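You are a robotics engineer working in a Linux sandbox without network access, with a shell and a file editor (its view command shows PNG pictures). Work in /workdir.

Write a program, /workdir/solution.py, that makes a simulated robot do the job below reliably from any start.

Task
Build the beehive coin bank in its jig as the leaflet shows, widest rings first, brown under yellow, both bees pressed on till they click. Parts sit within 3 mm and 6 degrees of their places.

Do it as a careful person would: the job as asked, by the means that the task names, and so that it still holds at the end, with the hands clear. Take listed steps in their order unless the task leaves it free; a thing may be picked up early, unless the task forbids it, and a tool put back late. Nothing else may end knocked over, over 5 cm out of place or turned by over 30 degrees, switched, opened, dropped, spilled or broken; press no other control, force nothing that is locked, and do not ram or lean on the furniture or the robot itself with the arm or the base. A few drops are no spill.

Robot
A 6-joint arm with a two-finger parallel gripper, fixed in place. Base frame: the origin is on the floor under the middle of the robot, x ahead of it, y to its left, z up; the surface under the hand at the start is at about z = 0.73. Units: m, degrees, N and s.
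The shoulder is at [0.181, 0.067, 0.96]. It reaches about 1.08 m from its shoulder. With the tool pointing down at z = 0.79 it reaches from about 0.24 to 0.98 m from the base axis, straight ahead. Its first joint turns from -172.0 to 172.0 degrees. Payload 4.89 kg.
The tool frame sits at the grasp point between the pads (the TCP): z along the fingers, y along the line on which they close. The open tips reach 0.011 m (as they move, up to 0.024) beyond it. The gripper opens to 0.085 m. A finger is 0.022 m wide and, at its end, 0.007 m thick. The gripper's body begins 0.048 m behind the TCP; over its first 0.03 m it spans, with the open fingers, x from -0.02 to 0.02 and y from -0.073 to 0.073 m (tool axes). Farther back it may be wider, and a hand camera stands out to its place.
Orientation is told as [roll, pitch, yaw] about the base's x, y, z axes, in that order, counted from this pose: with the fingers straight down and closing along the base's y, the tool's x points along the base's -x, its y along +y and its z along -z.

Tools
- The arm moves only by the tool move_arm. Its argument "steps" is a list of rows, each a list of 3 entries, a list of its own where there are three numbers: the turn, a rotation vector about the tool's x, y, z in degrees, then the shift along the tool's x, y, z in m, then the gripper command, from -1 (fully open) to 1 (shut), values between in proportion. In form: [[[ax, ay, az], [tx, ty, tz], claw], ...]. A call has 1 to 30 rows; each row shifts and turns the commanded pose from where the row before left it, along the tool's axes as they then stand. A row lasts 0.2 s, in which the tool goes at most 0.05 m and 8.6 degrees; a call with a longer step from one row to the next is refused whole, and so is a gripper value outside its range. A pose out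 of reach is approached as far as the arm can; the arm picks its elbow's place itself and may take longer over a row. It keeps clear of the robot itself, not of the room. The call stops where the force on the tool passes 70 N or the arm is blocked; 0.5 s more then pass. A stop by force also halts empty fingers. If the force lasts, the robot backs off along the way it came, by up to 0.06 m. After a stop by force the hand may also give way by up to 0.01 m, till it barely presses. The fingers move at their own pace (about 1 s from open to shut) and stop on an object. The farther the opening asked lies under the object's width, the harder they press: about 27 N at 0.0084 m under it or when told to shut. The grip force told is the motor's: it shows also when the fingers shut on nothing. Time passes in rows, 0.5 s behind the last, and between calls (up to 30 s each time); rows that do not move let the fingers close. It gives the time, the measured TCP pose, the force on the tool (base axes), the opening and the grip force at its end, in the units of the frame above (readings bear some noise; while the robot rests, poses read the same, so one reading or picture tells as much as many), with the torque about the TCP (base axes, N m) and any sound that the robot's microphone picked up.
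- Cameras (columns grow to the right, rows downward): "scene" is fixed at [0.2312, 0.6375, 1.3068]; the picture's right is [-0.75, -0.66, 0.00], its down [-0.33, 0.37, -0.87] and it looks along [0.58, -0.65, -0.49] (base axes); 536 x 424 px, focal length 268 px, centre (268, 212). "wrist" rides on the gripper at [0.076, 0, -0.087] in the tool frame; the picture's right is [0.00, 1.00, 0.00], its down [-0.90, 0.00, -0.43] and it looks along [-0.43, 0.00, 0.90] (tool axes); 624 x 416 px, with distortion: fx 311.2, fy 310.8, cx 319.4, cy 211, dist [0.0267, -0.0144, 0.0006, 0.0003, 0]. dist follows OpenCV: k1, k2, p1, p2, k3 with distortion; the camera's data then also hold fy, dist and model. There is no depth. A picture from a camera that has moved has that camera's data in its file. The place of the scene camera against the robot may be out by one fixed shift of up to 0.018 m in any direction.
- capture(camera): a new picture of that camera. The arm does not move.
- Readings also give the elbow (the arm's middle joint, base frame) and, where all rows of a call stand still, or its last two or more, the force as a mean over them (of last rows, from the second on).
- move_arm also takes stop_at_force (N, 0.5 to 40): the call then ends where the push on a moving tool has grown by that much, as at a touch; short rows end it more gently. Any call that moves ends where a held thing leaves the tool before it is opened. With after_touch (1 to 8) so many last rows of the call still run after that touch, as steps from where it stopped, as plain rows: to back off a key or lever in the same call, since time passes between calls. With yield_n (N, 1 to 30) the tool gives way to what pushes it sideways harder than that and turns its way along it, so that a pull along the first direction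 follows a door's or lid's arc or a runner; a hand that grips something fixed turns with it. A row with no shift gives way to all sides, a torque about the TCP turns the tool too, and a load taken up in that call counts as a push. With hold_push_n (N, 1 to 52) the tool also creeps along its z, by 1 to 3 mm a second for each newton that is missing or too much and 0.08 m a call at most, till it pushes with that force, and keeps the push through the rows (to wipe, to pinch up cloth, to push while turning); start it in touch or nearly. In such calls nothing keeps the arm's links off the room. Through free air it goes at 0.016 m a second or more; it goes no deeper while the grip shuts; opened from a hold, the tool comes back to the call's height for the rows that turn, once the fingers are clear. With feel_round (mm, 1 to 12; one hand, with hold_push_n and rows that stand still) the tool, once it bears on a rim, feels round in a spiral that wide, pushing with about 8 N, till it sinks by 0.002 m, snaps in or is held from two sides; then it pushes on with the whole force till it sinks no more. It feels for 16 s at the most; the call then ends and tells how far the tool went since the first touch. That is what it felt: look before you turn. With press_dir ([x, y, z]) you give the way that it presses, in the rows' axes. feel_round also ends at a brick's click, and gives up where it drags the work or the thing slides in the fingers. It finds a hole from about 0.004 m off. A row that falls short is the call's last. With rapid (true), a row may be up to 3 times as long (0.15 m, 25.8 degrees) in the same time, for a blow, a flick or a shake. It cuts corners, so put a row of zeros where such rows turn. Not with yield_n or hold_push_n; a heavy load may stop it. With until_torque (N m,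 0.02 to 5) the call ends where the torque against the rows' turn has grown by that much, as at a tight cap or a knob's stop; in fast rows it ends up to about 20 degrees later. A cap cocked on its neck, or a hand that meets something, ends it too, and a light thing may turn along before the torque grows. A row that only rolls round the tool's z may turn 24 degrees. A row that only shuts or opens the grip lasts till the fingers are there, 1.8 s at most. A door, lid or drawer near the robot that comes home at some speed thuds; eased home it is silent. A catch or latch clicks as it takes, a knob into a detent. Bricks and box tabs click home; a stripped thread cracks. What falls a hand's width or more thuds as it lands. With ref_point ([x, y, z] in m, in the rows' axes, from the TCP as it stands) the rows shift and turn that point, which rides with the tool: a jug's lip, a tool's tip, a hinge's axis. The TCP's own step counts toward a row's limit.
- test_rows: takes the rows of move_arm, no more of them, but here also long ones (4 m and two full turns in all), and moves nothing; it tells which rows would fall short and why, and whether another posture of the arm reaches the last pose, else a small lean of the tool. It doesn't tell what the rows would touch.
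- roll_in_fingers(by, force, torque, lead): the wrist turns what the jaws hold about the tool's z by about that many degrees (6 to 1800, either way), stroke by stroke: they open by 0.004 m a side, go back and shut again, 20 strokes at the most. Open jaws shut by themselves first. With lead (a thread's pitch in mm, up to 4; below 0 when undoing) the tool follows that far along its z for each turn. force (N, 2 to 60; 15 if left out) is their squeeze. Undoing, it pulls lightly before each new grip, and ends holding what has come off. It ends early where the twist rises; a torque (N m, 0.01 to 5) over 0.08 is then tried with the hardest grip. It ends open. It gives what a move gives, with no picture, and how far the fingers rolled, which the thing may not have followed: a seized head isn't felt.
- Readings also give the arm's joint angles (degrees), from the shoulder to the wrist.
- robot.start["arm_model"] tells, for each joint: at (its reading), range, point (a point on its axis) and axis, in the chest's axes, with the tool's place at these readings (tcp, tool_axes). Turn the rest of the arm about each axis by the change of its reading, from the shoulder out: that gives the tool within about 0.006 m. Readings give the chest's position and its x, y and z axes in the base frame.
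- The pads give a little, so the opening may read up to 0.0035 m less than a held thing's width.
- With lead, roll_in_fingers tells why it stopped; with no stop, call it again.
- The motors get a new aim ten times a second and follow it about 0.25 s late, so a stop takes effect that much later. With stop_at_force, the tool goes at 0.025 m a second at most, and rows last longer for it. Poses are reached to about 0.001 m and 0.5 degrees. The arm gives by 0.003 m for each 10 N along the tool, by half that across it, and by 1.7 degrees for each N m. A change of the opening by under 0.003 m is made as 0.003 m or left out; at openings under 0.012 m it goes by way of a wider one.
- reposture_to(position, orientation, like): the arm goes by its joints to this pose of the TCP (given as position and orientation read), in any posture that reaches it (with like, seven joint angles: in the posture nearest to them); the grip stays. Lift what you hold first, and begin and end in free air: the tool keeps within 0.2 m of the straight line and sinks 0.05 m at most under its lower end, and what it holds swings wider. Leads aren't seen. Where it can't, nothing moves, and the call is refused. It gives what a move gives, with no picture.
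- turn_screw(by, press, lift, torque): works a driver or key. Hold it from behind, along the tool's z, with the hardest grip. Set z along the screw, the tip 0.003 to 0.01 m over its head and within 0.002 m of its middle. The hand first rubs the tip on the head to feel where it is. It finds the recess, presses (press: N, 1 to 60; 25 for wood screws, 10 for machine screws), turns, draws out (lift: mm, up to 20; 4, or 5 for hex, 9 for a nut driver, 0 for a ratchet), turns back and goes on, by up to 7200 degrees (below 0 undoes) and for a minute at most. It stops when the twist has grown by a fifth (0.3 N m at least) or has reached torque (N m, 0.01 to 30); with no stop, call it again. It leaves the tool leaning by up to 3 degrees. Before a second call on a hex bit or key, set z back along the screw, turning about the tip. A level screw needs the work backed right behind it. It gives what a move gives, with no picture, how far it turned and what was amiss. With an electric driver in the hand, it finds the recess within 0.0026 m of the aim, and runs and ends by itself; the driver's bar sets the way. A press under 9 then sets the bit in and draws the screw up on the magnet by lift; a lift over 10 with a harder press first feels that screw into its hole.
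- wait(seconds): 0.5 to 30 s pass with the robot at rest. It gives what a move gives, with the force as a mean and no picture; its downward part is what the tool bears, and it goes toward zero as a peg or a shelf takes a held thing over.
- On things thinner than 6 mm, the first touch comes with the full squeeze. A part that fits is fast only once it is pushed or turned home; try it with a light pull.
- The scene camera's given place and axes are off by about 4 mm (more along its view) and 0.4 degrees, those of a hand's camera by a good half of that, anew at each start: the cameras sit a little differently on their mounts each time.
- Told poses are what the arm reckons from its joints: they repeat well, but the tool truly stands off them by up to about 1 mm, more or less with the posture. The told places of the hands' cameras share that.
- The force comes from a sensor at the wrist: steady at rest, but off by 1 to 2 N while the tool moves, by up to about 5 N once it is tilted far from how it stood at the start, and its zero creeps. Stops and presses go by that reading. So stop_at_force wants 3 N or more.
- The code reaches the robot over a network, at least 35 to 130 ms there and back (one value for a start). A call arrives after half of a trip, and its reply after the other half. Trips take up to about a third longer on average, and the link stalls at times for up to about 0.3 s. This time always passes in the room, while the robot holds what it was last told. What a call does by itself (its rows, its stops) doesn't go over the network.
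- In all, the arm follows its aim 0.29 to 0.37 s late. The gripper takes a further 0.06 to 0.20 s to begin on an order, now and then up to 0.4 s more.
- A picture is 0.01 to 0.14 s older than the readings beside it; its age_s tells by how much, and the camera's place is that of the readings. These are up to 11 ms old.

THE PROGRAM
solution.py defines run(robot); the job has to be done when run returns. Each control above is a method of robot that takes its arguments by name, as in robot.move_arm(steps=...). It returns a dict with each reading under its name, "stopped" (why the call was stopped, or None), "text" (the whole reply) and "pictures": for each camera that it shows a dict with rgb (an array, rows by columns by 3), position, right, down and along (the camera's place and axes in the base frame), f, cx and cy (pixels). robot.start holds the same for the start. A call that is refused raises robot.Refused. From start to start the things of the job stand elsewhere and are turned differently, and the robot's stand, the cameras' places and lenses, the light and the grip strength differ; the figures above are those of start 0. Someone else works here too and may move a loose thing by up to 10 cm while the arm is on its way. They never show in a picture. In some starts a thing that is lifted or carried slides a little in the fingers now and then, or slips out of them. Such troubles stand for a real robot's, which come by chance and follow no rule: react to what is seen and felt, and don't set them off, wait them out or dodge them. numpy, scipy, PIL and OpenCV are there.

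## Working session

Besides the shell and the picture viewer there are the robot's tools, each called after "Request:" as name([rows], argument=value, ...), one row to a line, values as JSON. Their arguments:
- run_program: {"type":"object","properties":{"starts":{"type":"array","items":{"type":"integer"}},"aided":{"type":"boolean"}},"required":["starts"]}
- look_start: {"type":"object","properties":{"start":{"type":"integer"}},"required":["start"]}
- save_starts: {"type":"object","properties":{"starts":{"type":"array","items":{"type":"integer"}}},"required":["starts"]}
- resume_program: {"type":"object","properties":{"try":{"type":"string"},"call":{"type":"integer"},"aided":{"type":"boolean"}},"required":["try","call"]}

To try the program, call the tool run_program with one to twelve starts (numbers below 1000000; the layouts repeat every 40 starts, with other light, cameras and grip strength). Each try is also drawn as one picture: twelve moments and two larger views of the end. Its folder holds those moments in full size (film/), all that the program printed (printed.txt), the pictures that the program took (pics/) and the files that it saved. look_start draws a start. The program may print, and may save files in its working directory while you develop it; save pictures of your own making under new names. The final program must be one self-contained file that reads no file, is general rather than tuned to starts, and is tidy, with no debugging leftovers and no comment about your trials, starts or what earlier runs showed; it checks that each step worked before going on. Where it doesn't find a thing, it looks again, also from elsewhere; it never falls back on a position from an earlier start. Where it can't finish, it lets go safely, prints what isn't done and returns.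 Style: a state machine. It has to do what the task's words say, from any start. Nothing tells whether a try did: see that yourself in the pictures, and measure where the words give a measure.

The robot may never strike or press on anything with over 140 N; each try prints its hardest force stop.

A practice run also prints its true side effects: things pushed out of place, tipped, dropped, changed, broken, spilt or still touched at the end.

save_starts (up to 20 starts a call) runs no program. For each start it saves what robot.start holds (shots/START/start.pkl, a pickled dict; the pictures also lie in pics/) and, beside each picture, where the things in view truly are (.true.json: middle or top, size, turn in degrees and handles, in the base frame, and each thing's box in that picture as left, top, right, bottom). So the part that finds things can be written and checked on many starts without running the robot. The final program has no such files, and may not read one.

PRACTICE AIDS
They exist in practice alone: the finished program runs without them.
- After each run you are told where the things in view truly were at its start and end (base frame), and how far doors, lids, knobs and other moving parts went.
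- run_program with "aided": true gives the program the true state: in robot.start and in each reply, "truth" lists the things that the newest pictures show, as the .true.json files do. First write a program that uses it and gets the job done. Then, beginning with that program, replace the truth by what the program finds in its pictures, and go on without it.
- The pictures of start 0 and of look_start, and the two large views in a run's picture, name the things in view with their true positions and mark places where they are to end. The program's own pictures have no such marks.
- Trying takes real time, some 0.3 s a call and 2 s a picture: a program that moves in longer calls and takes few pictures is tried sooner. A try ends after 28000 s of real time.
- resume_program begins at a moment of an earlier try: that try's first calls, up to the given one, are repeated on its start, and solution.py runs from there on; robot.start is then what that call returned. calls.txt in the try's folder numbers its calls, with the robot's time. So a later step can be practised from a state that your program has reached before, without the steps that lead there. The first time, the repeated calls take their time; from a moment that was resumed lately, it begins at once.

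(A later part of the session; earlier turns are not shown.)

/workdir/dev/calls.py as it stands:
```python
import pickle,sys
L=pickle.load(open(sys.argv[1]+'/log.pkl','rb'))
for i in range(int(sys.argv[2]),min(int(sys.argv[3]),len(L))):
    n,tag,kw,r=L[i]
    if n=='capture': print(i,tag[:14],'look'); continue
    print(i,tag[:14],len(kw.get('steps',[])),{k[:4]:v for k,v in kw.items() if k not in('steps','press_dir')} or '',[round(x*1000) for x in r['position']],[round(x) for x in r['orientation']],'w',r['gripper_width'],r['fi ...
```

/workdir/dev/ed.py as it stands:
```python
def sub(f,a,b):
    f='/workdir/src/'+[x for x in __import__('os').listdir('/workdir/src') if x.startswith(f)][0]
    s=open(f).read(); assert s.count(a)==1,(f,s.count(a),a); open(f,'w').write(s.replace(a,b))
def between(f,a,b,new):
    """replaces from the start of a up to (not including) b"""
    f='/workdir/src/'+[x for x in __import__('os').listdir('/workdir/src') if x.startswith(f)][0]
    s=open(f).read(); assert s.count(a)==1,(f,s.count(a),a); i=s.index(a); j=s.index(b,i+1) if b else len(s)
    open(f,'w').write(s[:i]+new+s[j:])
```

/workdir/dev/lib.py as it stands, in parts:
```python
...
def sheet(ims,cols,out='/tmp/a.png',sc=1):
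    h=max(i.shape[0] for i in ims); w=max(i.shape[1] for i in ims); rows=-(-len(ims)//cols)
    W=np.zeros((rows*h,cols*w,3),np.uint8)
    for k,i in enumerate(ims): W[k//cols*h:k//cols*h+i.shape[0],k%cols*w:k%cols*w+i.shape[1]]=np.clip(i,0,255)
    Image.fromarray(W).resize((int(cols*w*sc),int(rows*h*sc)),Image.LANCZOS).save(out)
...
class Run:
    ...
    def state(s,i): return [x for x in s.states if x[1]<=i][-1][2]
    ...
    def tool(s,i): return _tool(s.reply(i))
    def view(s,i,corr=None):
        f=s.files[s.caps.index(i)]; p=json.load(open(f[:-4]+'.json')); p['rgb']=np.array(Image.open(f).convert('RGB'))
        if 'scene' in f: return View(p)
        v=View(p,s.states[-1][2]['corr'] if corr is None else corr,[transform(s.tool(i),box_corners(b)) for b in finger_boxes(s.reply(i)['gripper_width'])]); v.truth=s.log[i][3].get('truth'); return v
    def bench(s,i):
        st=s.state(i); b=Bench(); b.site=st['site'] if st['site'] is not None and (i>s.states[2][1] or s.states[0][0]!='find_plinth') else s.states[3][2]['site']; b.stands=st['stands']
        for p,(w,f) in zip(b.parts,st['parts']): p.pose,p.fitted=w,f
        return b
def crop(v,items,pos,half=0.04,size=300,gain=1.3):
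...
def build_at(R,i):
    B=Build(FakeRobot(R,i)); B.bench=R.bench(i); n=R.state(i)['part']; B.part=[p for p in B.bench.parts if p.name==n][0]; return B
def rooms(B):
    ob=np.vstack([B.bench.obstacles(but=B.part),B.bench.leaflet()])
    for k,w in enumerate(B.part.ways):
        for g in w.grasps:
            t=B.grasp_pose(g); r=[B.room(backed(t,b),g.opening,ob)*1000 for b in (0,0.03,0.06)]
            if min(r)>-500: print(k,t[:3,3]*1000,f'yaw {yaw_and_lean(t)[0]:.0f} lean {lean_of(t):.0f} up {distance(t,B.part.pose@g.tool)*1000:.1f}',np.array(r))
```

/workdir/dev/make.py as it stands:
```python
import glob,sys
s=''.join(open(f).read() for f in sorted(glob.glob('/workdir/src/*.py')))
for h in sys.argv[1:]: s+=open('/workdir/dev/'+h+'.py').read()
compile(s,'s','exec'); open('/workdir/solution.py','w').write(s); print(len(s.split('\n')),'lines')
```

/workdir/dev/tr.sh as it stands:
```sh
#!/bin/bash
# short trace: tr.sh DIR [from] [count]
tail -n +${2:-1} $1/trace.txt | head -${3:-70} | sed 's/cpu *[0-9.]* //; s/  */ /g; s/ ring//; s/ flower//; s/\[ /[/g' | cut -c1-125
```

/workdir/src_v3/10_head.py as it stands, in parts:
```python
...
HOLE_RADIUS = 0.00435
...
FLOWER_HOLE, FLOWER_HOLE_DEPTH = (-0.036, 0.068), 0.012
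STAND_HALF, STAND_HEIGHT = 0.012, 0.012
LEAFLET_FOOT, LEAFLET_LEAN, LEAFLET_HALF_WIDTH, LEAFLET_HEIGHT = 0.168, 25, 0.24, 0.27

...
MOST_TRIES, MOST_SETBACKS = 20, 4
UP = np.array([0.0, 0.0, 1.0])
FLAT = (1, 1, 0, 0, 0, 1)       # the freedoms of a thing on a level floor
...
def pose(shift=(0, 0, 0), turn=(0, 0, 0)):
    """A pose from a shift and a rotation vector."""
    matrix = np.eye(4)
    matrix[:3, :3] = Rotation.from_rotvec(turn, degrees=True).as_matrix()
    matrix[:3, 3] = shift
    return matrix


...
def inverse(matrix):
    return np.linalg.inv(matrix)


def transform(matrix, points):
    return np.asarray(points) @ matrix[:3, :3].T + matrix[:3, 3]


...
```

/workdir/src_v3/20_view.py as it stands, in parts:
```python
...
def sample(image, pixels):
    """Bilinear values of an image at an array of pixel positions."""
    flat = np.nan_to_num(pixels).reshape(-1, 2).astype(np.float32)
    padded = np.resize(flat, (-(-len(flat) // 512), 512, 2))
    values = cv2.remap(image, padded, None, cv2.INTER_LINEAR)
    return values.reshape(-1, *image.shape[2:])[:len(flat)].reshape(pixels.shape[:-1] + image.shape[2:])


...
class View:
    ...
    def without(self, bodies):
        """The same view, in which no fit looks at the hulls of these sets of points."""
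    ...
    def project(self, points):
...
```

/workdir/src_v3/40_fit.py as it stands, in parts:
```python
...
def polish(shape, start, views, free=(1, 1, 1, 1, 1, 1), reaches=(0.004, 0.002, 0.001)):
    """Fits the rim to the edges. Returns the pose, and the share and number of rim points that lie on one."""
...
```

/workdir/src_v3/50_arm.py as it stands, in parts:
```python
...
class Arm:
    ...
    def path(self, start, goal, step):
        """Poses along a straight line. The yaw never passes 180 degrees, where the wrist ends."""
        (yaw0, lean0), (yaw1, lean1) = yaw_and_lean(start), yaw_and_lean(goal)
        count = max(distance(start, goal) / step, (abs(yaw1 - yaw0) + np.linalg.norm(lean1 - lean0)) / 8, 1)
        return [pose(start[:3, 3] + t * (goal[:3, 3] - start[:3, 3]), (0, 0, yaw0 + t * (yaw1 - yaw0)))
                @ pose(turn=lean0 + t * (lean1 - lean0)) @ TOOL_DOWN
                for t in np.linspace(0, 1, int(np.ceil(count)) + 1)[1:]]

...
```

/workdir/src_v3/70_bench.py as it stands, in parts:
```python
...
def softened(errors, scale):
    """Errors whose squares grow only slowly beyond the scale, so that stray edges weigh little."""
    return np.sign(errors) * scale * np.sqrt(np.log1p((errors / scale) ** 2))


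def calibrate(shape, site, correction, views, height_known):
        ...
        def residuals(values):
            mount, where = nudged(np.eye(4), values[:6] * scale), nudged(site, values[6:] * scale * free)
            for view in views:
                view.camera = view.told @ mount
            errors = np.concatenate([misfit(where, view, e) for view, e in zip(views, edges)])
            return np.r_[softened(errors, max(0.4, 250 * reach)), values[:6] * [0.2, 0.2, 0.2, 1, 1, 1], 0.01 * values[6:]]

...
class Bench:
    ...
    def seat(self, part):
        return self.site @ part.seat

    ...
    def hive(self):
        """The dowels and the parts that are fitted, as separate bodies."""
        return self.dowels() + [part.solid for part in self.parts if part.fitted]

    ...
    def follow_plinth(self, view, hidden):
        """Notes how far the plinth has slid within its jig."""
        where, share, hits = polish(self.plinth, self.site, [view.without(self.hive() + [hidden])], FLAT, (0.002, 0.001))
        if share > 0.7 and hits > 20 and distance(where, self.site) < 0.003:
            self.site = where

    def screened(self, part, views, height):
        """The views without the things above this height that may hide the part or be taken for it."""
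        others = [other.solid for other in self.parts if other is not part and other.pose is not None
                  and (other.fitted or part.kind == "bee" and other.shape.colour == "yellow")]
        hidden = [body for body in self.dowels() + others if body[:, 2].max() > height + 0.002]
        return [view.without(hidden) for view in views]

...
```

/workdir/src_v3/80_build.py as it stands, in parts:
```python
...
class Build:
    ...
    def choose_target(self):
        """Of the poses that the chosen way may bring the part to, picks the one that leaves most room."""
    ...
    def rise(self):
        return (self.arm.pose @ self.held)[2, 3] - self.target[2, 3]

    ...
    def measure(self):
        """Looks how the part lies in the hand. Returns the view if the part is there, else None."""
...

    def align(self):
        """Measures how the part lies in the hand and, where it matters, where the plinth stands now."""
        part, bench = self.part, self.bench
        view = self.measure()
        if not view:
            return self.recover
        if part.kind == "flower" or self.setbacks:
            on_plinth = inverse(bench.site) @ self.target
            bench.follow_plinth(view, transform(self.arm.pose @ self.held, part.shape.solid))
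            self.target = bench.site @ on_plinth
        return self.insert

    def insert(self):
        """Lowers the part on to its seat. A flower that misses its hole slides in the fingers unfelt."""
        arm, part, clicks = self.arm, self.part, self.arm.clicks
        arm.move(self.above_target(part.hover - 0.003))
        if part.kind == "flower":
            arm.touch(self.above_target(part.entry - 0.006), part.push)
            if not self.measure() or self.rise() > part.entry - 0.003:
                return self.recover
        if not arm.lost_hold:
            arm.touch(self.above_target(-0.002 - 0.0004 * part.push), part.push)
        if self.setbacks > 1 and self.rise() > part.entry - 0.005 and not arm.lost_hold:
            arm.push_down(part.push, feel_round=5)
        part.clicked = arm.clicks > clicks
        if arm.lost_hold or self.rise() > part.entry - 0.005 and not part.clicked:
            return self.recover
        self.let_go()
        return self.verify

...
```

```bash
cd /workdir && python3 - <<'E'
import sys; sys.path.insert(0,'dev')
from ed import *
sub('70','''            return np.r_[softened(errors, max(0.4, 250 * reach)), values[:6] * [0.2, 0.2, 0.2, 1, 1, 1], 0.01 * values[6:]]''',
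'''            return np.r_[softened(errors, max(0.4, 250 * reach)), values * np.repeat([0.2, 4, 0.01, 0.01], 3)]''')
sub('70','''    def screened(self''','''    def find_hole(self, part, view):
        """Moves a flower's seat on to the dark spot that the picture shows close by."""
        grid = np.mgrid[-44:45, -44:45, :1][..., 0].T * 0.00025
        pixels = view.project(transform(self.seat(part), grid + FLOWER_HOLE_DEPTH * UP))
        spot = np.linalg.norm(grid[22:-22, 22:-22], axis=2) > HOLE_RADIUS
        match = cv2.matchTemplate(sample(view.image, pixels).sum(2), np.float32(spot), cv2.TM_CCOEFF_NORMED)
        _, score, _, (x, y) = cv2.minMaxLoc(match)
        if score > 0.6:
            part.seat = part.seat @ pose(grid[y + 22, x + 22])
        return score

    def screened(self''')
E
cat > /tmp/t6.py <<'E'
import sys; sys.path.insert(0,'/workdir/dev')
from lib import *
out=[]; lf=[]
for d in sorted(glob.glob('/workdir/runs/017*')+glob.glob('/workdir/runs/020*')+glob.glob('/workdir/runs/025*')):
    R=Run(d)
    TT=[t for e in R.log for t in e[3].get('truth') or []]
    P=[t for t in TT if t['name']=='hive plinth'][0]; L=[t for t in TT if 'leaflet' in t['name']]
    if L: L=L[0]; lf.append([*(np.array(L['centre'])-P['centre'])[:2],*L['size'],L['yaw'],L['centre'][0]-L['size'][1]/2-P['centre'][0],P['centre'][0]])
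    for i in R.caps:
        tag=R.log[i][1]
        if 'flower' in tag and tag[:3]=='ali':
            v=R.view(i); b=R.bench(i); st=R.state(i); p=[p for p in b.parts if p.name==st['part']][0]
            hid=transform(R.tool(i)@st['held'],p.shape.solid)
            w,sh,h=polish(b.plinth,b.site,[v.without(b.hive()+[hid])],FLAT,(0.002,0.001)); e=(w@p.seat)[:2,3]
            s=b.find_hole(p,v); out.append([s,*(b.seat(p)[:2,3]-e)*1000,sh,tag[6]=='p'])
out=np.array(out); ok=out[:,3]>0.68
for k in (0,1): o=out[ok&(out[:,4]==k)]; print(o.mean(0),o.std(0),o.min(0),o.max(0))
print(out[~ok]); np.set_printoptions(precision=3); print(np.array(lf))
E
python3 /tmp/t6.py
```

```text
[ 0.9   0.16 -0.06  0.85  0.  ] [0.02 0.12 0.11 0.09 0.  ] [ 0.87 -0.02 -0.29  0.71  0.  ] [0.94 0.44 0.14 1.   0.  ]
[ 0.89 -0.    0.03  0.95  1.  ] [0.02 0.09 0.1  0.07 0.  ] [ 0.85 -0.2  -0.12  0.69  1.  ] [0.94 0.18 0.3  1.   1.  ]
[[ 0.89  2.38 -0.13  0.31  0.  ]
 [ 0.91  0.36  0.16  0.41  0.  ]
 [ 0.91  1.46 -0.38  0.29  0.  ]]
[[  0.277   0.      0.42    0.193   0.265 -91.      0.18    0.74 ]
 [  0.275   0.003   0.42    0.193   0.265 -89.      0.178   0.74 ]
 [  0.283   0.02    0.42    0.193   0.265 -90.      0.186   0.74 ]
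 [  0.271  -0.004   0.42    0.193   0.265 -91.      0.174   0.79 ]
 [  0.271   0.008   0.42    0.193   0.265 -89.      0.174   0.79 ]
 [  0.271   0.008   0.42    0.193   0.265 -90.      0.174   0.79 ]
 [  0.275  -0.013   0.42    0.193   0.265 -89.      0.178   0.79 ]
 [  0.265   0.      0.42    0.193   0.265 -90.      0.168   0.84 ]
 [  0.273  -0.092   0.42    0.193   0.265 -92.      0.176   0.84 ]
 [  0.273   0.029   0.42    0.193   0.265 -88.      0.176   0.74 ]
 [  0.279  -0.007   0.42    0.193   0.265 -90.      0.182   0.79 ]
 [  0.268  -0.009   0.42    0.193   0.265 -91.      0.171   0.79 ]
 [  0.274  -0.016   0.42    0.193   0.265 -92.      0.177   0.79 ]
 [  0.265   0.      0.42    0.193   0.265 -90.      0.168   0.84 ]
 [  0.265   0.      0.42    0.193   0.265 -90.      0.168   0.84 ]
 [  0.265   0.      0.42    0.193   0.265 -90.      0.168   0.79 ]
 [  0.265   0.      0.42    0.193   0.265 -90.      0.168   0.79 ]
 [  0.271  -0.019   0.42    0.193   0.265 -90.      0.174   0.79 ]
 [  0.281   0.041   0.42    0.193   0.265 -89.      0.184   0.84 ]
 [  0.273   0.009   0.42    0.193   0.265 -88.      0.176   0.74 ]
 [  0.276  -0.014   0.42    0.193   0.265 -90.      0.179   0.79 ]
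 [  0.273  -0.015   0.42    0.193   0.265 -90.      0.176   0.74 ]]
```

```bash
cd /workdir && python3 - <<'E'
import sys; sys.path.insert(0,'dev')
from ed import *
sub('70','''pose(grid[y + 22, x + 22])
        return score
''','''pose(grid[y + 22, x + 22])
''')
sub('10','0.168, 25, 0.24, 0.27','0.172, 25, 0.3, 0.27')
between('80','    def align(self):','    def insert(self):','''    def align(self):
        """Measures how the part lies in the hand and, where it matters, where its seat is now."""
        part, bench = self.part, self.bench
        view = self.measure()
        if not view:
            return self.recover
        if part.kind == "flower":
            bench.find_hole(part, view)
        elif self.setbacks:
            bench.follow_plinth(view, transform(self.arm.pose @ self.held, part.shape.solid))
        self.choose_target()
        return self.insert

''')
sub('80','''        if arm.lost_hold or self.rise() > part.entry - 0.005 and not part.clicked:''','''        if self.rise() > part.entry - 0.005 and not part.clicked:''')
E
grep -n "def choose_target" -A22 src/80_build.py | tail -12
```

```text
75-            place, step = bench.seat(part), part.symmetry
76-        else:
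77-            def space(place):
78-                return min(np.linalg.norm(obstacles - place[:3, 3], axis=1).min(), 0.1) - 0.01 * distance(place, part.pose)
79-
80-            place, step = max(bench.spare_places(), key=space) @ self.way.rest, 30
81-        self.target = max((place @ spin(turn) for turn in range(0, 360, step)), key=merit)
82-
83-    def above_target(self, rise):
84-        """The tool's pose at which the held part is this far above its target."""
85-        return raised(self.target, rise) @ inverse(self.held)
86-
```

```bash
cd /workdir && python3 - <<'E'
import sys; sys.path.insert(0,'dev')
from ed import *
sub('80','''        if not view:
            return self.recover
        if part.kind == "flower":
            bench.find_hole''','''        if not view:
            return self.recover
        turn = inverse(bench.seat(part)) @ self.target
        if part.kind == "flower":
            bench.find_hole''')
sub('80','''        self.choose_target()
        return self.insert''','''        self.target = bench.seat(part) @ turn
        return self.insert''')
E
cat > dev/x2.py <<'E'

DROPS={'pink flower':1,'blue flower':1}; SEED=2; LATE=0.3; MOST_TRIES=8
E
python3 dev/make.py hook drop x2
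```

```text
1477 lines
```

Request:
run_program(starts=[39,1,5,9], aided=true)

```text
start 39: the program ran to its end; ended at 796 s after 289 calls; force stops 0; side effects: none; picture: runs/026_start39/film.png
truly, at the start (base frame, m): widest brown ring middle [0.835, -0.233, 0.756], turned -90.0 degrees; widest yellow ring middle [0.835, 0.333, 0.756], turned -90.0 degrees; wide brown ring middle [0.898, 0.222, 0.756], turned -90.0 degrees; wide yellow ring middle [0.898, -0.122, 0.756], turned -90.0 degrees; narrow brown ring middle [0.75, -0.122, 0.756], turned -90.0 degrees; narrow yellow ring middle [0.75, 0.222, 0.756], turned -90.0 degrees; narrowest brown ring middle [0.69, 0.333, 0.756], turned -90.0 degrees; narrowest yellow ring middle [0.69, -0.233, 0.756], turned -90.0 degrees; slotted hive roof middle [0.672, 0.05, 0.756], turned -90.0 degrees; pink card flower middle [0.905, 0.005, 0.776], turned -90.0 degrees; blue card flower middle [0.905, 0.095, 0.776], turned -90.0 degrees; bee cap middle [0.672, 0.132, 0.763], turned -90.0 degrees; bee cap middle [0.672, -0.032, 0.763], turned -90.0 degrees; hive plinth middle [0.79, 0.05, 0.82], turned -90.0 degrees; beehive board middle [0.79, 0.05, 0.747], turned -90.0 degrees
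truly, at the end (base frame, m): widest brown ring middle [0.79, 0.049, 0.774], turned -90.0 degrees; widest yellow ring middle [0.791, 0.05, 0.786], turned -90.0 degrees; wide brown ring middle [0.79, 0.049, 0.798], turned -90.0 degrees; wide yellow ring middle [0.791, 0.05, 0.81], turned -90.0 degrees; narrow brown ring middle [0.79, 0.049, 0.822], turned -90.0 degrees; narrow yellow ring middle [0.791, 0.05, 0.834], turned -90.0 degrees; narrowest brown ring middle [0.79, 0.049, 0.846], turned -90.0 degrees; narrowest yellow ring middle [0.79, 0.049, 0.858], turned -90.0 degrees; slotted hive roof middle [0.79, 0.05, 0.87], turned -90.0 degrees; pink card flower middle [0.697, 0.138, 0.776], turned 50.0 degrees; bee cap middle [0.79, 0.072, 0.891], turned -90.0 degrees; bee cap middle [0.79, 0.028, 0.891], turned -90.0 degrees; hive plinth middle [0.79, 0.05, 0.82], turned -90.0 degrees; beehive board middle [0.79, 0.05, 0.747], turned -90.0 degrees
last: fin gra car rec sea fin gra car ali ins ver sea fin sea fin sea fin sea fin sea fin sea fin sea fin sea fin fin the pink flower could not be fitted ['pink flower']

start 1: the program ran to its end; ended at 552 s after 265 calls; force stops 0; side effects: none; picture: runs/026_start1/film.png
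truly, at the start (base frame, m): widest brown ring middle [0.885, -0.283, 0.756], turned -90.0 degrees; widest yellow ring middle [0.885, 0.283, 0.756], turned -90.0 degrees; wide brown ring middle [0.948, 0.172, 0.756], turned -90.0 degrees; wide yellow ring middle [0.948, -0.172, 0.756], turned -90.0 degrees; narrow brown ring middle [0.8, -0.172, 0.756], turned -90.0 degrees; narrow yellow ring middle [0.8, 0.172, 0.756], turned -90.0 degrees; narrowest brown ring middle [0.74, 0.283, 0.756], turned -90.0 degrees; narrowest yellow ring middle [0.74, -0.283, 0.756], turned -90.0 degrees; slotted hive roof middle [0.722, 0.0, 0.756], turned -90.0 degrees; pink card flower middle [0.955, -0.045, 0.776], turned -90.0 degrees; blue card flower middle [0.955, 0.045, 0.776], turned -90.0 degrees; bee cap middle [0.722, 0.082, 0.763], turned -90.0 degrees; bee cap middle [0.722, -0.082, 0.763], turned -90.0 degrees
truly, at the end (base frame, m): widest brown ring middle [0.841, 0.0, 0.774], turned -90.0 degrees; widest yellow ring middle [0.841, 0.0, 0.786], turned -90.0 degrees; wide brown ring middle [0.841, 0.0, 0.798], turned -90.0 degrees; wide yellow ring middle [0.841, 0.0, 0.81], turned -90.0 degrees; narrow brown ring middle [0.841, 0.001, 0.822], turned -90.0 degrees; narrow yellow ring middle [0.841, 0.0, 0.834], turned -90.0 degrees; narrowest brown ring middle [0.841, 0.0, 0.846], turned -90.0 degrees; narrowest yellow ring middle [0.841, 0.0, 0.858], turned -90.0 degrees; slotted hive roof middle [0.841, 0.001, 0.87], turned -90.0 degrees; pink card flower middle [0.812, 0.064, 0.794], turned -174.0 degrees; blue card flower middle [0.955, 0.045, 0.776], turned -90.0 degrees; bee cap middle [0.84, 0.022, 0.891], turned -90.0 degrees; bee cap middle [0.84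, -0.022, 0.891], turned -90.0 degrees; hive plinth middle [0.84, 0.0, 0.82], turned -90.0 degrees; beehive board middle [0.84, 0.0, 0.747], turned -90.0 degrees
pink flower fin gra car rec sea ver nex
pink flower fin fin sea ver nex
pink flower fin fin sea ver nex
pink flower fin fin sea ver nex
last: fin fin sea fin fin the pink flower could not be fitted ['pink flower']

start 5: the program ran to its end; ended at 748 s after 280 calls; force stops 0; side effects: none; picture: runs/026_start5/film.png
truly, at the start (base frame, m): widest brown ring middle [0.835, -0.233, 0.756], turned -90.0 degrees; widest yellow ring middle [0.835, 0.333, 0.756], turned -90.0 degrees; wide brown ring middle [0.898, 0.222, 0.756], turned -90.0 degrees; wide yellow ring middle [0.898, -0.122, 0.756], turned -90.0 degrees; narrow brown ring middle [0.75, -0.122, 0.756], turned -90.0 degrees; narrow yellow ring middle [0.75, 0.222, 0.756], turned -90.0 degrees; narrowest brown ring middle [0.69, 0.333, 0.756], turned -90.0 degrees; narrowest yellow ring middle [0.69, -0.233, 0.756], turned -90.0 degrees; slotted hive roof middle [0.672, 0.05, 0.756], turned -90.0 degrees; pink card flower middle [0.905, 0.005, 0.776], turned -90.0 degrees; blue card flower middle [0.905, 0.095, 0.776], turned -90.0 degrees; bee cap middle [0.672, 0.132, 0.763], turned -90.0 degrees; bee cap middle [0.672, -0.032, 0.763], turned -90.0 degrees
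truly, at the end (base frame, m): widest brown ring middle [0.791, 0.049, 0.774], turned -90.0 degrees; widest yellow ring middle [0.79, 0.049, 0.786], turned -90.0 degrees; wide brown ring middle [0.79, 0.049, 0.798], turned -90.0 degrees; wide yellow ring middle [0.791, 0.05, 0.81], turned -90.0 degrees; narrow brown ring middle [0.79, 0.049, 0.822], turned -90.0 degrees; narrow yellow ring middle [0.79, 0.049, 0.834], turned -90.0 degrees; narrowest brown ring middle [0.791, 0.049, 0.846], turned -90.0 degrees; narrowest yellow ring middle [0.79, 0.05, 0.858], turned -90.0 degrees; slotted hive roof middle [0.79, 0.05, 0.87], turned -90.0 degrees; pink card flower middle [0.955, 0.004, 0.773], turned -92.0 degrees; bee cap middle [0.79, 0.072, 0.891], turned -90.0 degrees; bee cap middle [0.79, 0.028, 0.891], turned -90.0 degrees; hive plinth middle [0.79, 0.05, 0.82], turned -90.0 degrees; beehive board middle [0.79, 0.05, 0.747], turned -90.0 degrees
narrowest brown ring fin gra fin fin gra car ali ins ver nex
last: fin gra car rec sea fin sea fin sea fin sea fin sea fin sea fin sea fin sea fin sea fin fin the pink flower could not be fitted ['pink flower']

start 9: the program ran to its end; ended at 214 s after 83 calls; force stops 0; side effects: none; picture: runs/026_start9/film.png
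truly, at the start (base frame, m): widest brown ring middle [0.835, -0.233, 0.756], turned -90.0 degrees; widest yellow ring middle [0.835, 0.333, 0.756], turned -90.0 degrees; wide brown ring middle [0.898, 0.222, 0.756], turned -90.0 degrees; wide yellow ring middle [0.898, -0.122, 0.756], turned -90.0 degrees; narrow brown ring middle [0.75, -0.122, 0.756], turned -90.0 degrees; narrow yellow ring middle [0.75, 0.222, 0.756], turned -90.0 degrees; narrowest brown ring middle [0.69, 0.333, 0.756], turned -90.0 degrees; narrowest yellow ring middle [0.69, -0.233, 0.756], turned -90.0 degrees; slotted hive roof middle [0.672, 0.05, 0.756], turned -90.0 degrees; pink card flower middle [0.905, 0.005, 0.776], turned -90.0 degrees; blue card flower middle [0.905, 0.095, 0.776], turned -90.0 degrees; bee cap middle [0.672, 0.132, 0.763], turned -90.0 degrees; bee cap middle [0.672, -0.032, 0.763], turned -90.0 degrees; hive plinth middle [0.79, 0.05, 0.82], turned -90.0 degrees; beehive board middle [0.79, 0.05, 0.747], turned -90.0 degrees
truly, at the end (base frame, m): widest brown ring middle [0.79, 0.05, 0.774], turned -90.0 degrees; widest yellow ring middle [0.801, 0.069, 0.821], turned -77.0 degrees; wide brown ring middle [0.898, 0.222, 0.756], turned -90.0 degrees; wide yellow ring middle [0.898, -0.122, 0.756], turned -90.0 degrees; narrow brown ring middle [0.75, -0.122, 0.756], turned -90.0 degrees; narrow yellow ring middle [0.75, 0.222, 0.756], turned -90.0 degrees; narrowest brown ring middle [0.69, 0.333, 0.756], turned -90.0 degrees; narrowest yellow ring middle [0.69, -0.233, 0.756], turned -90.0 degrees; slotted hive roof middle [0.672, 0.05, 0.756], turned -90.0 degrees; pink card flower middle [0.905, 0.005, 0.776], turned -90.0 degrees; blue card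 flower middle [0.905, 0.095, 0.776], turned -90.0 degrees; bee cap middle [0.672, 0.132, 0.763], turned -90.0 degrees; bee cap middle [0.672, -0.032, 0.763], turned -90.0 degrees; hive plinth middle [0.79, 0.05, 0.82], turned -90.0 degrees; beehive board middle [0.79, 0.05, 0.747], turned -90.0 degrees
last: fin gra car rec ver sea fin gra fin gra fin gra fin gra fin gra fin sea fin gra fin fin the widest yellow ring could not be fitted ['widest yellow ring']
```

```bash
cd /workdir; bash dev/tr.sh runs/026_start9 10 40; python3 dev/calls.py runs/026_start9 34 62; python3 - <<'E'
import sys; sys.path.insert(0,'dev')
from lib import *
R=Run('runs/026_start9'); ims=[]
ids=[i for i in R.caps if i>38][:9]
for i in ids:
    v=R.view(i); st=R.state(i+1); b=R.bench(i+1); p=b.parts[1]
    print(i,R.log[i][1][:6],[ (t['centre'],t['yaw'],t['tilt']) for t in v.truth if t['name']==p.name])
    ims.append(crop(v,[(p.shape,p.pose)],[.801,.069,.821],0.09,400))
sheet(ims,3)
E
```

```text
 30 84.3 insert:widest brown w22.8 f0.1 
 32 86.1 verify:widest brown w22.8 f0.0 
 32 86.1 next_part:widest brown w22.8 f0.0 
 35 91.0 find:widest yellow w28.9 f0.0 err [0.6 0.3 -0. ] yaw 0.2 tilt 0.0/0 
 39 96.8 grasp:widest yellow w12.9 f17.3 held [-0.1 -43.8 25.4] 
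 40 100.2 carry:widest yellow w10.3 f0.0 held [-0.1 -43.8 25.4] 
 44 104.9 recover:widest yellow w23.6 f0.1 
 46 106.0 verify:widest yellow w23.6 f0.0 
 53 120.5 search:widest yellow w85.1 f0.1 err [0.8 0.9 -1.2] yaw 0.1 tilt 48.8/49 
 56 132.6 find:widest yellow w29.3 f0.1 err [-0.5 0.3 5.9] yaw 1.7 tilt 51.0/49 
 56 132.6 grasp:widest yellow w29.3 f0.1 
 59 145.3 find:widest yellow w29.3 f0.1 err [-0.8 0.5 6.3] yaw 2.2 tilt 51.3/49 
 59 145.3 grasp:widest yellow w29.3 f0.1 
 62 157.1 find:widest yellow w29.3 f0.1 err [1.3 0.3 -1.2] yaw 0.2 tilt 49.0/49 
 62 157.1 grasp:widest yellow w29.3 f0.1 
 65 162.0 find:widest yellow w29.3 f0.0 err [1.1 0.6 -1. ] yaw 0.2 tilt 49.0/49 
 68 167.3 grasp:widest yellow w29.3 f0.1 
 72 178.3 find:widest yellow w29.3 f0.0 err [1.2 -0.1 0.2] yaw -0.3 tilt 48.6/49 
 72 178.3 grasp:widest yellow w29.3 f0.0 
 72 178.3 find:widest yellow w29.3 f0.0 err [1.2 -0.1 0.2] yaw -0.3 tilt 48.6/49 
 79 194.0 search:widest yellow w85.1 f0.1 err [0.9 -0. -0.1] yaw -0.4 tilt 48.4/49 
 82 211.2 find:widest yellow w29.6 f0.1 err [1.4 -0.1 0.1] yaw -0.3 tilt 48.5/49 
 82 211.2 grasp:widest yellow w29.6 f0.1 
 82 211.2 find:widest yellow w29.6 f0.1 err [1.4 -0.1 0.1] yaw -0.3 tilt 48.5/49 
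 83 214.4 finish:widest yellow w29.6 f0.0 
34 find:widest ye look
35 grasp:widest y 2  [792, 333, 820] [0, 0, 90] w 0.0289 0.1 F [0.4, 0.4, -0.1]  
36 grasp:widest y 9 {'stop': 5} [792, 333, 775] [0, 0, 90] w 0.0289 0.0 F [0.2, 0.6, -0.4]  
37 grasp:widest y look
38 grasp:widest y 1  [792, 333, 775] [0, 0, 90] w 0.0129 17.3 F [0.2, 0.3, -0.3]  
39 carry:widest y 15  [748, 50, 928] [0, 0, 90] w 0.0103 0.0 F [0.5, 0.6, -0.3] stopped in row 14: the held thing left the tool; the command 
40 recover:widest 2  [748, 50, 928] [0, 0, 90] w 0.0103 0.1 F [0.8, 0.5, 0.1]  
41 recover:widest 1  [748, 50, 928] [0, 0, 90] w 0.0236 0.0 F [0.3, 0.6, -0.2]  
42 recover:widest 2 {'stop': 8} [748, 50, 936] [0, 0, 90] w 0.0236 0.1 F [0.4, 0.0, -0.8]  
43 recover:widest 2  [748, 51, 971] [0, 0, 90] w 0.0236 0.1 F [0.2, 0.2, -0.9]  
44 verify:widest  2  [748, 51, 971] [0, 0, 90] w 0.0236 0.0 F [0.6, 0.3, -0.5]  
45 verify:widest  look
46 search:widest  1  [748, 51, 971] [0, 0, 90] w 0.0851 0.0 F [0.2, 0.1, -0.5]  
47 search:widest  13  [771, 50, 1020] [0, 0, 0] w 0.0851 0.1 F [-0.1, 0.6, -0.8]  
48 search:widest  look
49 search:widest  13  [761, 50, 1020] [0, 0, 90] w 0.0851 0.1 F [0.8, 0.3, -0.1]  
50 search:widest  look
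51 search:widest  24  [761, 50, 1020] [0, 0, -90] w 0.0851 0.1 F [0.3, 0.4, -0.1]  
52 search:widest  look
53 find:widest ye 1  [761, 50, 1020] [0, 0, -90] w 0.0293 0.2 F [0.0, 0.5, 0.5]  
54 find:widest ye 30  [780, 107, 961] [20, 30, 47] w 0.0293 0.1 F [2.5, 0.2, -0.4]  
55 find:widest ye look
56 find:widest ye 1  [781, 107, 961] [20, 30, 47] w 0.0293 0.1 F [2.2, 0.6, -0.4]  
57 find:widest ye 10  [779, 109, 952] [21, 31, 53] w 0.0293 0.1 F [2.1, 0.2, -0.7]  
58 find:widest ye look
59 find:widest ye 1  [779, 109, 952] [21, 31, 53] w 0.0293 0.1 F [2.4, 0.0, -0.6]  
60 find:widest ye 9  [778, 112, 941] [22, 34, 62] w 0.0293 0.1 F [2.3, -0.3, -1.1]  
61 find:widest ye look
45 verify [([0.8, 0.069, 0.822], -78.0, 49)]
48 search [([0.8, 0.069, 0.822], -78.0, 49)]
50 search [([0.8, 0.069, 0.822], -78.0, 49)]
52 search [([0.8, 0.069, 0.822], -78.0, 49)]
55 find:w [([0.8, 0.069, 0.822], -78.0, 49)]
58 find:w [([0.8, 0.069, 0.822], -78.0, 49)]
61 find:w [([0.8, 0.069, 0.822], -78.0, 49)]
64 find:w [([0.8, 0.069, 0.822], -78.0, 49)]
71 find:w [([0.801, 0.069, 0.821], -77.0, 49)]
```

View /tmp/a.png

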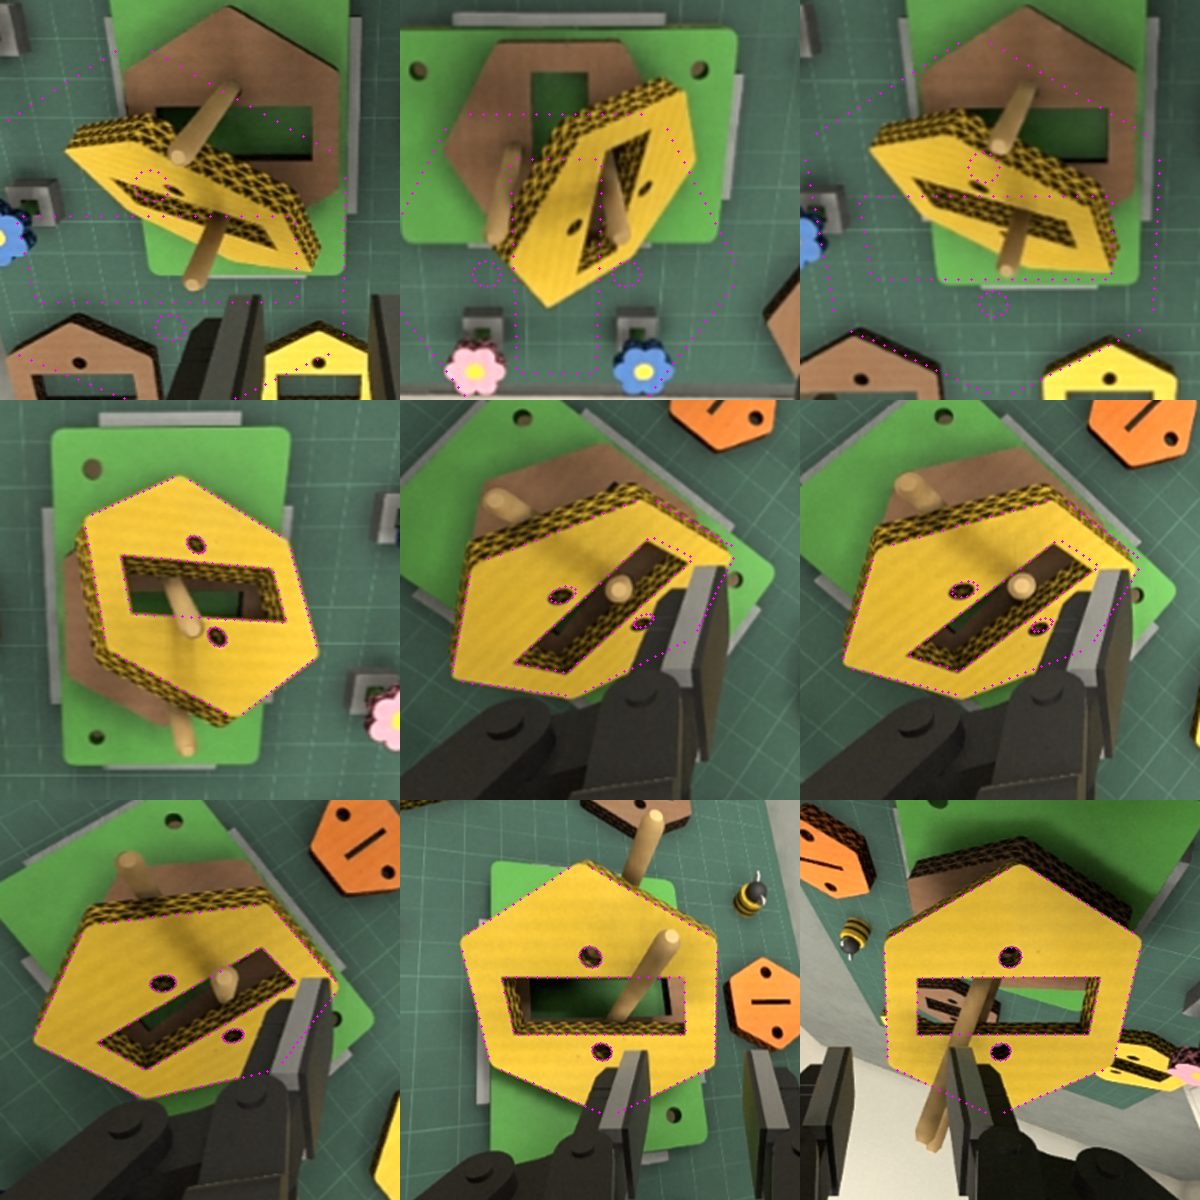

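```bash
cd /workdir && python3 dev/calls.py runs/026_start9 62 73; python3 - <<'E'
import sys; sys.path.insert(0,'dev')
from lib import *
R=Run('runs/026_start9')
for i in (53,65,72):
    B=build_at(R,i); print('--',i,B.part.pose[:3,3]*1000); rooms(B)
E
```

```text
62 find:widest ye 1  [778, 112, 941] [22, 34, 62] w 0.0293 0.0 F [2.5, -0.1, -0.7]  
63 find:widest ye 14  [790, 128, 890] [30, 41, 102] w 0.0293 0.0 F [1.0, -0.2, -0.8]  
64 find:widest ye look
65 grasp:widest y 2  [785, 118, 880] [30, 41, 102] w 0.0293 0.1 F [0.8, -0.2, -1.1]  
66 grasp:widest y 10 {'stop': 5} [772, 95, 857] [30, 41, 102] w 0.0293 0.1 F [0.0, 1.2, -2.1] stopped in row 10: the force on the tool changed by as much  
67 grasp:widest y 3  [790, 128, 890] [30, 41, 102] w 0.0293 0.1 F [1.0, -0.5, -1.9]  
68 find:widest ye 1  [790, 128, 890] [30, 41, 102] w 0.0293 0.0 F [0.7, -0.2, -1.6]  
69 find:widest ye 30  [791, 128, 938] [-14, -23, -45] w 0.0293 0.0 F [-0.4, 0.6, -0.5]  
70 find:widest ye 12  [791, 128, 889] [-30, -41, -78] w 0.0293 0.0 F [1.0, -0.3, -1.1]  
71 find:widest ye look
72 search:widest  1  [791, 128, 890] [-30, -41, -78] w 0.0851 0.1 F [0.9, -0.3, -1.2]  
-- 53 [798.62  65.96 816.82]
0 [767.86  88.73 850.28] yaw 91 lean 49 up 0.0 [-1.75  4.7   6.  ]
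0 [767.86  88.73 850.28] yaw -89 lean 49 up 0.0 [-1.75  4.7   6.  ]
1 [769.6   82.23 856.82] yaw 82 lean 22 up 0.0 [-6.55 -3.97  1.43]
1 [769.6   82.23 856.82] yaw -98 lean 22 up 0.0 [-6.55 -3.97  1.43]
2 [780.69  33.78 867.95] yaw -29 lean 41 up 0.0 [-2.76 -1.74  6.  ]
-- 65 [798.89  65.64 817.02]
0 [768.24  88.54 850.49] yaw 91 lean 49 up 0.0 [-2.11  4.38  6.  ]
0 [768.24  88.54 850.49] yaw -89 lean 49 up 0.0 [-2.11  4.38  6.  ]
1 [769.99  82.07 857.04] yaw 82 lean 22 up 0.0 [-6.22 -3.91  1.78]
1 [769.99  82.07 857.04] yaw -98 lean 22 up 0.0 [-6.22 -3.91  1.78]
2 [781.08  33.64 868.3 ] yaw -29 lean 41 up 0.0 [-2.57 -2.17  6.  ]
-- 72 [800.06  64.92 817.22]
0 [769.02  87.24 850.72] yaw 92 lean 49 up 0.0 [-3.13  3.3   6.  ]
0 [769.02  87.24 850.72] yaw -88 lean 49 up 0.0 [-3.13  3.3   6.  ]
1 [770.83  80.75 857.24] yaw 82 lean 22 up 0.0 [-6.55 -3.5   2.38]
1 [770.83  80.75 857.24] yaw -98 lean 22 up 0.0 [-6.55 -3.5   2.38]
2 [782.5   32.4  868.26] yaw -29 lean 41 up 0.0 [-3.21 -2.77  6.  ]
```

```bash
cd /workdir && for s in 39 1 5; do echo "== $s"; grep "pink" runs/026_start$s/trace.txt | head -18 | sed 's/cpu *[0-9.]* //; s/  */ /g; s/ flower//' | cut -c1-120; done
```

```text
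== 39
 195 347.6 find:pink w42.9 f0.0 err [ 0.1 0.4 -0.3] yaw -0.2 tilt 0.0/0 
 199 353.9 grasp:pink w26.7 f1.6 held [-0.1 0. 59.6] 
 201 360.7 carry:pink w25.5 f0.1 held [-0.1 0. 59.6] 
 205 364.7 recover:pink w36.3 f0.0 
 212 379.2 search:pink w85.2 f0.1 err [ 0.5 -1.2 -0.3] yaw 28.7 tilt 75.0/74 
 215 414.7 find:pink w47.1 f0.1 err [ 1.3 0.4 -0.3] yaw -27.9 tilt 75.0/74 
 219 420.9 grasp:pink w30.3 f0.2 held [-31.3 0. 46.3] 
 221 430.2 carry:pink w30.3 f0.3 held [-31.3 0. 46.3] 
 222 430.2 align:pink w30.3 f0.3 held [-34.3 0. 49.3] err [-0.4 -1.1 -4.4] yaw -7.3 tilt 0.1/4 
 229 439.2 insert:pink w41.1 f0.0 
 231 442.0 verify:pink w41.1 f0.0 
 238 457.3 search:pink w85.2 f0.0 err [ 0.4 -0.7 -0.3] yaw -1.3 tilt 180.0/180 
 238 457.3 find:pink w85.2 f0.0 err [ 0.4 -0.7 -0.3] yaw -1.3 tilt 180.0/180 
 245 501.1 search:pink w85.2 f0.0 err [ 0.2 -0.9 -0.3] yaw 0.3 tilt 180.0/180 
 245 501.1 find:pink w85.2 f0.0 err [ 0.2 -0.9 -0.3] yaw 0.3 tilt 180.0/180 
 252 544.9 search:pink w85.2 f0.2 err [ 0.4 -0.9 -0.3] yaw -0.9 tilt 180.0/180 
 252 544.9 find:pink w85.2 f0.2 err [ 0.4 -0.9 -0.3] yaw -0.9 tilt 180.0/180 
 259 588.6 search:pink w85.2 f0.0 err [ 0.3 -0.8 -0.3] yaw -2.1 tilt 180.0/180 
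== 1
 195 338.0 find:pink w42.9 f0.0 err [ 0.6 0.8 -0.1] yaw 0.0 tilt 0.0/0 
 199 344.5 grasp:pink w26.4 f1.6 held [-0.3 0. 60.2] 
 201 350.6 carry:pink w26.1 f0.1 held [-0.3 0. 60.2] 
 205 354.6 recover:pink w37.1 f0.0 
 212 368.6 search:pink w85.3 f0.1 err [ -6.8 5.6 154. ] yaw 23.9 tilt 0.3/180 
 213 368.6 verify:pink w85.3 f0.1 
 213 368.6 next_part:pink w85.3 f0.1 
 217 379.6 find:pink w47.3 f0.2 err [ 1. 1. -0.1] yaw 0.3 tilt 180.0/180 
 217 379.6 find:pink w47.3 f0.2 err [ 1. 1. -0.1] yaw 0.3 tilt 180.0/180 
 224 405.5 search:pink w85.3 f0.0 err [ 1. 1. -0.1] yaw 0.3 tilt 180.0/180 
 226 407.1 verify:pink w85.3 f0.1 
 226 407.1 next_part:pink w85.3 f0.1 
 230 417.6 find:pink w47.3 f0.0 err [ 1.1 1.4 -0.1] yaw -0.9 tilt 180.0/180 
 230 417.6 find:pink w47.3 f0.0 err [ 1.1 1.4 -0.1] yaw -0.9 tilt 180.0/180 
 237 443.7 search:pink w85.3 f0.0 err [ 1.1 1.4 -0.1] yaw -0.9 tilt 180.0/180 
 239 445.3 verify:pink w85.3 f0.1 
 239 445.3 next_part:pink w85.3 f0.1 
 243 455.9 find:pink w47.3 f0.0 err [ 0.9 1.4 -0.1] yaw 0.5 tilt 180.0/180 
== 5
 205 341.2 find:pink w42.8 f0.1 err [-0.5 -0. -0.2] yaw -0.1 tilt 0.0/0 
 209 347.1 grasp:pink w26.4 f1.3 held [ 0.2 0. 59.7] 
 211 352.6 carry:pink w26.4 f0.1 held [ 0.2 0. 59.7] 
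 215 356.5 recover:pink w37.2 f0.1 
 222 370.4 search:pink w85.2 f0.1 err [-1.2 0. 1.5] yaw 0.9 tilt 152.2/151 
 222 370.4 find:pink w85.2 f0.1 err [-1.2 0. 1.5] yaw 0.9 tilt 152.2/151 
 229 413.6 search:pink w85.2 f0.1 err [-1.2 -0. 1.5] yaw -5.2 tilt 152.4/151 
 229 413.6 find:pink w85.2 f0.1 err [-1.2 -0. 1.5] yaw -5.2 tilt 152.4/151 
 236 456.9 search:pink w85.2 f0.1 err [-1. -0. 0.8] yaw -0.9 tilt 151.9/151 
 236 456.9 find:pink w85.2 f0.1 err [-1. -0. 0.8] yaw -0.9 tilt 151.9/151 
 243 500.1 search:pink w85.2 f0.0 err [-0.8 -0.4 1.3] yaw 2.8 tilt 152.6/151 
 243 500.1 find:pink w85.2 f0.0 err [-0.8 -0.4 1.3] yaw 2.8 tilt 152.6/151 
 250 543.3 search:pink w85.2 f0.1 err [-1.1 -0. 1.8] yaw -0.3 tilt 152.5/151 
 250 543.3 find:pink w85.2 f0.1 err [-1.1 -0. 1.8] yaw -0.3 tilt 152.5/151 
 257 586.5 search:pink w85.2 f0.1 err [-0.8 -0.2 0.9] yaw -5.0 tilt 151.9/151 
 257 586.5 find:pink w85.2 f0.1 err [-0.8 -0.2 0.9] yaw -5.0 tilt 151.9/151 
 264 629.7 search:pink w85.2 f0.0 err [-0.9 -0.1 1.2] yaw 0.1 tilt 152.5/151 
 264 629.7 find:pink w85.2 f0.0 err [-0.9 -0.1 1.2] yaw 0.1 tilt 152.5/151 
```

```bash
cd /workdir && python3 dev/calls.py runs/026_start39 214 231; python3 - <<'E'
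import sys; sys.path.insert(0,'dev')
from lib import *
R=Run('runs/026_start39'); ims=[]
for i in [i for i in R.caps if 213<i<232]:
    v=R.view(i); st=R.state(i+1); b=R.bench(i+1); p=b.parts[11]
    P=R.tool(i)@st['held'] if st['held'] is not None else p.pose
    T=[t for t in v.truth if t['name']=='pink card flower']
    print(i,R.log[i][1][:6],[(t['centre'],t['yaw'],t['tilt']) for t in T],transform(P,p.shape.middle)*1000)
    if T: ims.append(crop(v,[(p.shape,P)],T[0]['centre'],0.045,400))
sheet(ims,3)
E
```

```text
214 find:pink flow look
215 grasp:pink flo 2  [647, 200, 816] [0, -30, -11] w 0.0471 0.0 F [-0.2, 0.0, 0.5]  
216 grasp:pink flo 10 {'stop': 5} [670, 196, 778] [0, -30, -11] w 0.0471 0.0 F [-0.1, -0.5, 0.3]  
217 grasp:pink flo look
218 grasp:pink flo 1  [670, 196, 777] [0, -30, -11] w 0.0303 0.2 F [-0.1, -0.5, 0.1]  
219 carry:pink flo 30  [743, 132, 979] [0, 39, 110] w 0.0303 0.0 F [0.0, -1.7, 0.5]  
220 carry:pink flo 8  [749, 127, 835] [0, 45, 120] w 0.0303 0.3 F [-0.5, -2.0, 0.8]  
221 align:pink flo look
222 insert:pink fl 2  [754, 122, 836] [0, 45, 120] w 0.0303 0.8 F [-0.2, -1.9, -0.2]  
223 insert:pink fl 4 {'stop': 3} [754, 122, 821] [0, 45, 120] w 0.0303 0.2 F [0.3, -2.5, 1.0]  
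224 insert:pink fl look
225 insert:pink fl 3 {'stop': 3} [754, 122, 811] [0, 45, 120] w 0.0303 0.1 F [0.0, -2.1, 0.2]  
226 insert:pink fl 1  [754, 122, 811] [0, 45, 120] w 0.0411 0.1 F [-0.2, -2.1, 0.2]  
227 insert:pink fl 3 {'stop': 8} [752, 127, 816] [0, 45, 120] w 0.0411 0.0 F [0.3, -2.4, -0.1]  
228 insert:pink fl 2  [740, 148, 841] [0, 45, 120] w 0.0411 0.0 F [-0.3, -2.4, 0.1]  
229 verify:pink fl 10  [740, 149, 923] [0, 0, 120] w 0.0411 0.0 F [0.7, -0.2, -0.1]  
230 verify:pink fl look
214 find:p [([0.693, 0.19, 0.76], -73.0, 74)] [694.34 190.4  759.66]
217 grasp: [([0.693, 0.19, 0.76], -73.0, 74)] [694.34 190.4  759.66]
221 align: [([0.755, 0.119, 0.806], 97.0, 4)] [754.63 117.92 801.6 ]
224 insert [([0.76, 0.115, 0.794], 97.0, 4)] [759.67 113.15 787.8 ]
230 verify [([0.697, 0.138, 0.776], 50.0, 180)] [759.8  113.07 778.56]
```

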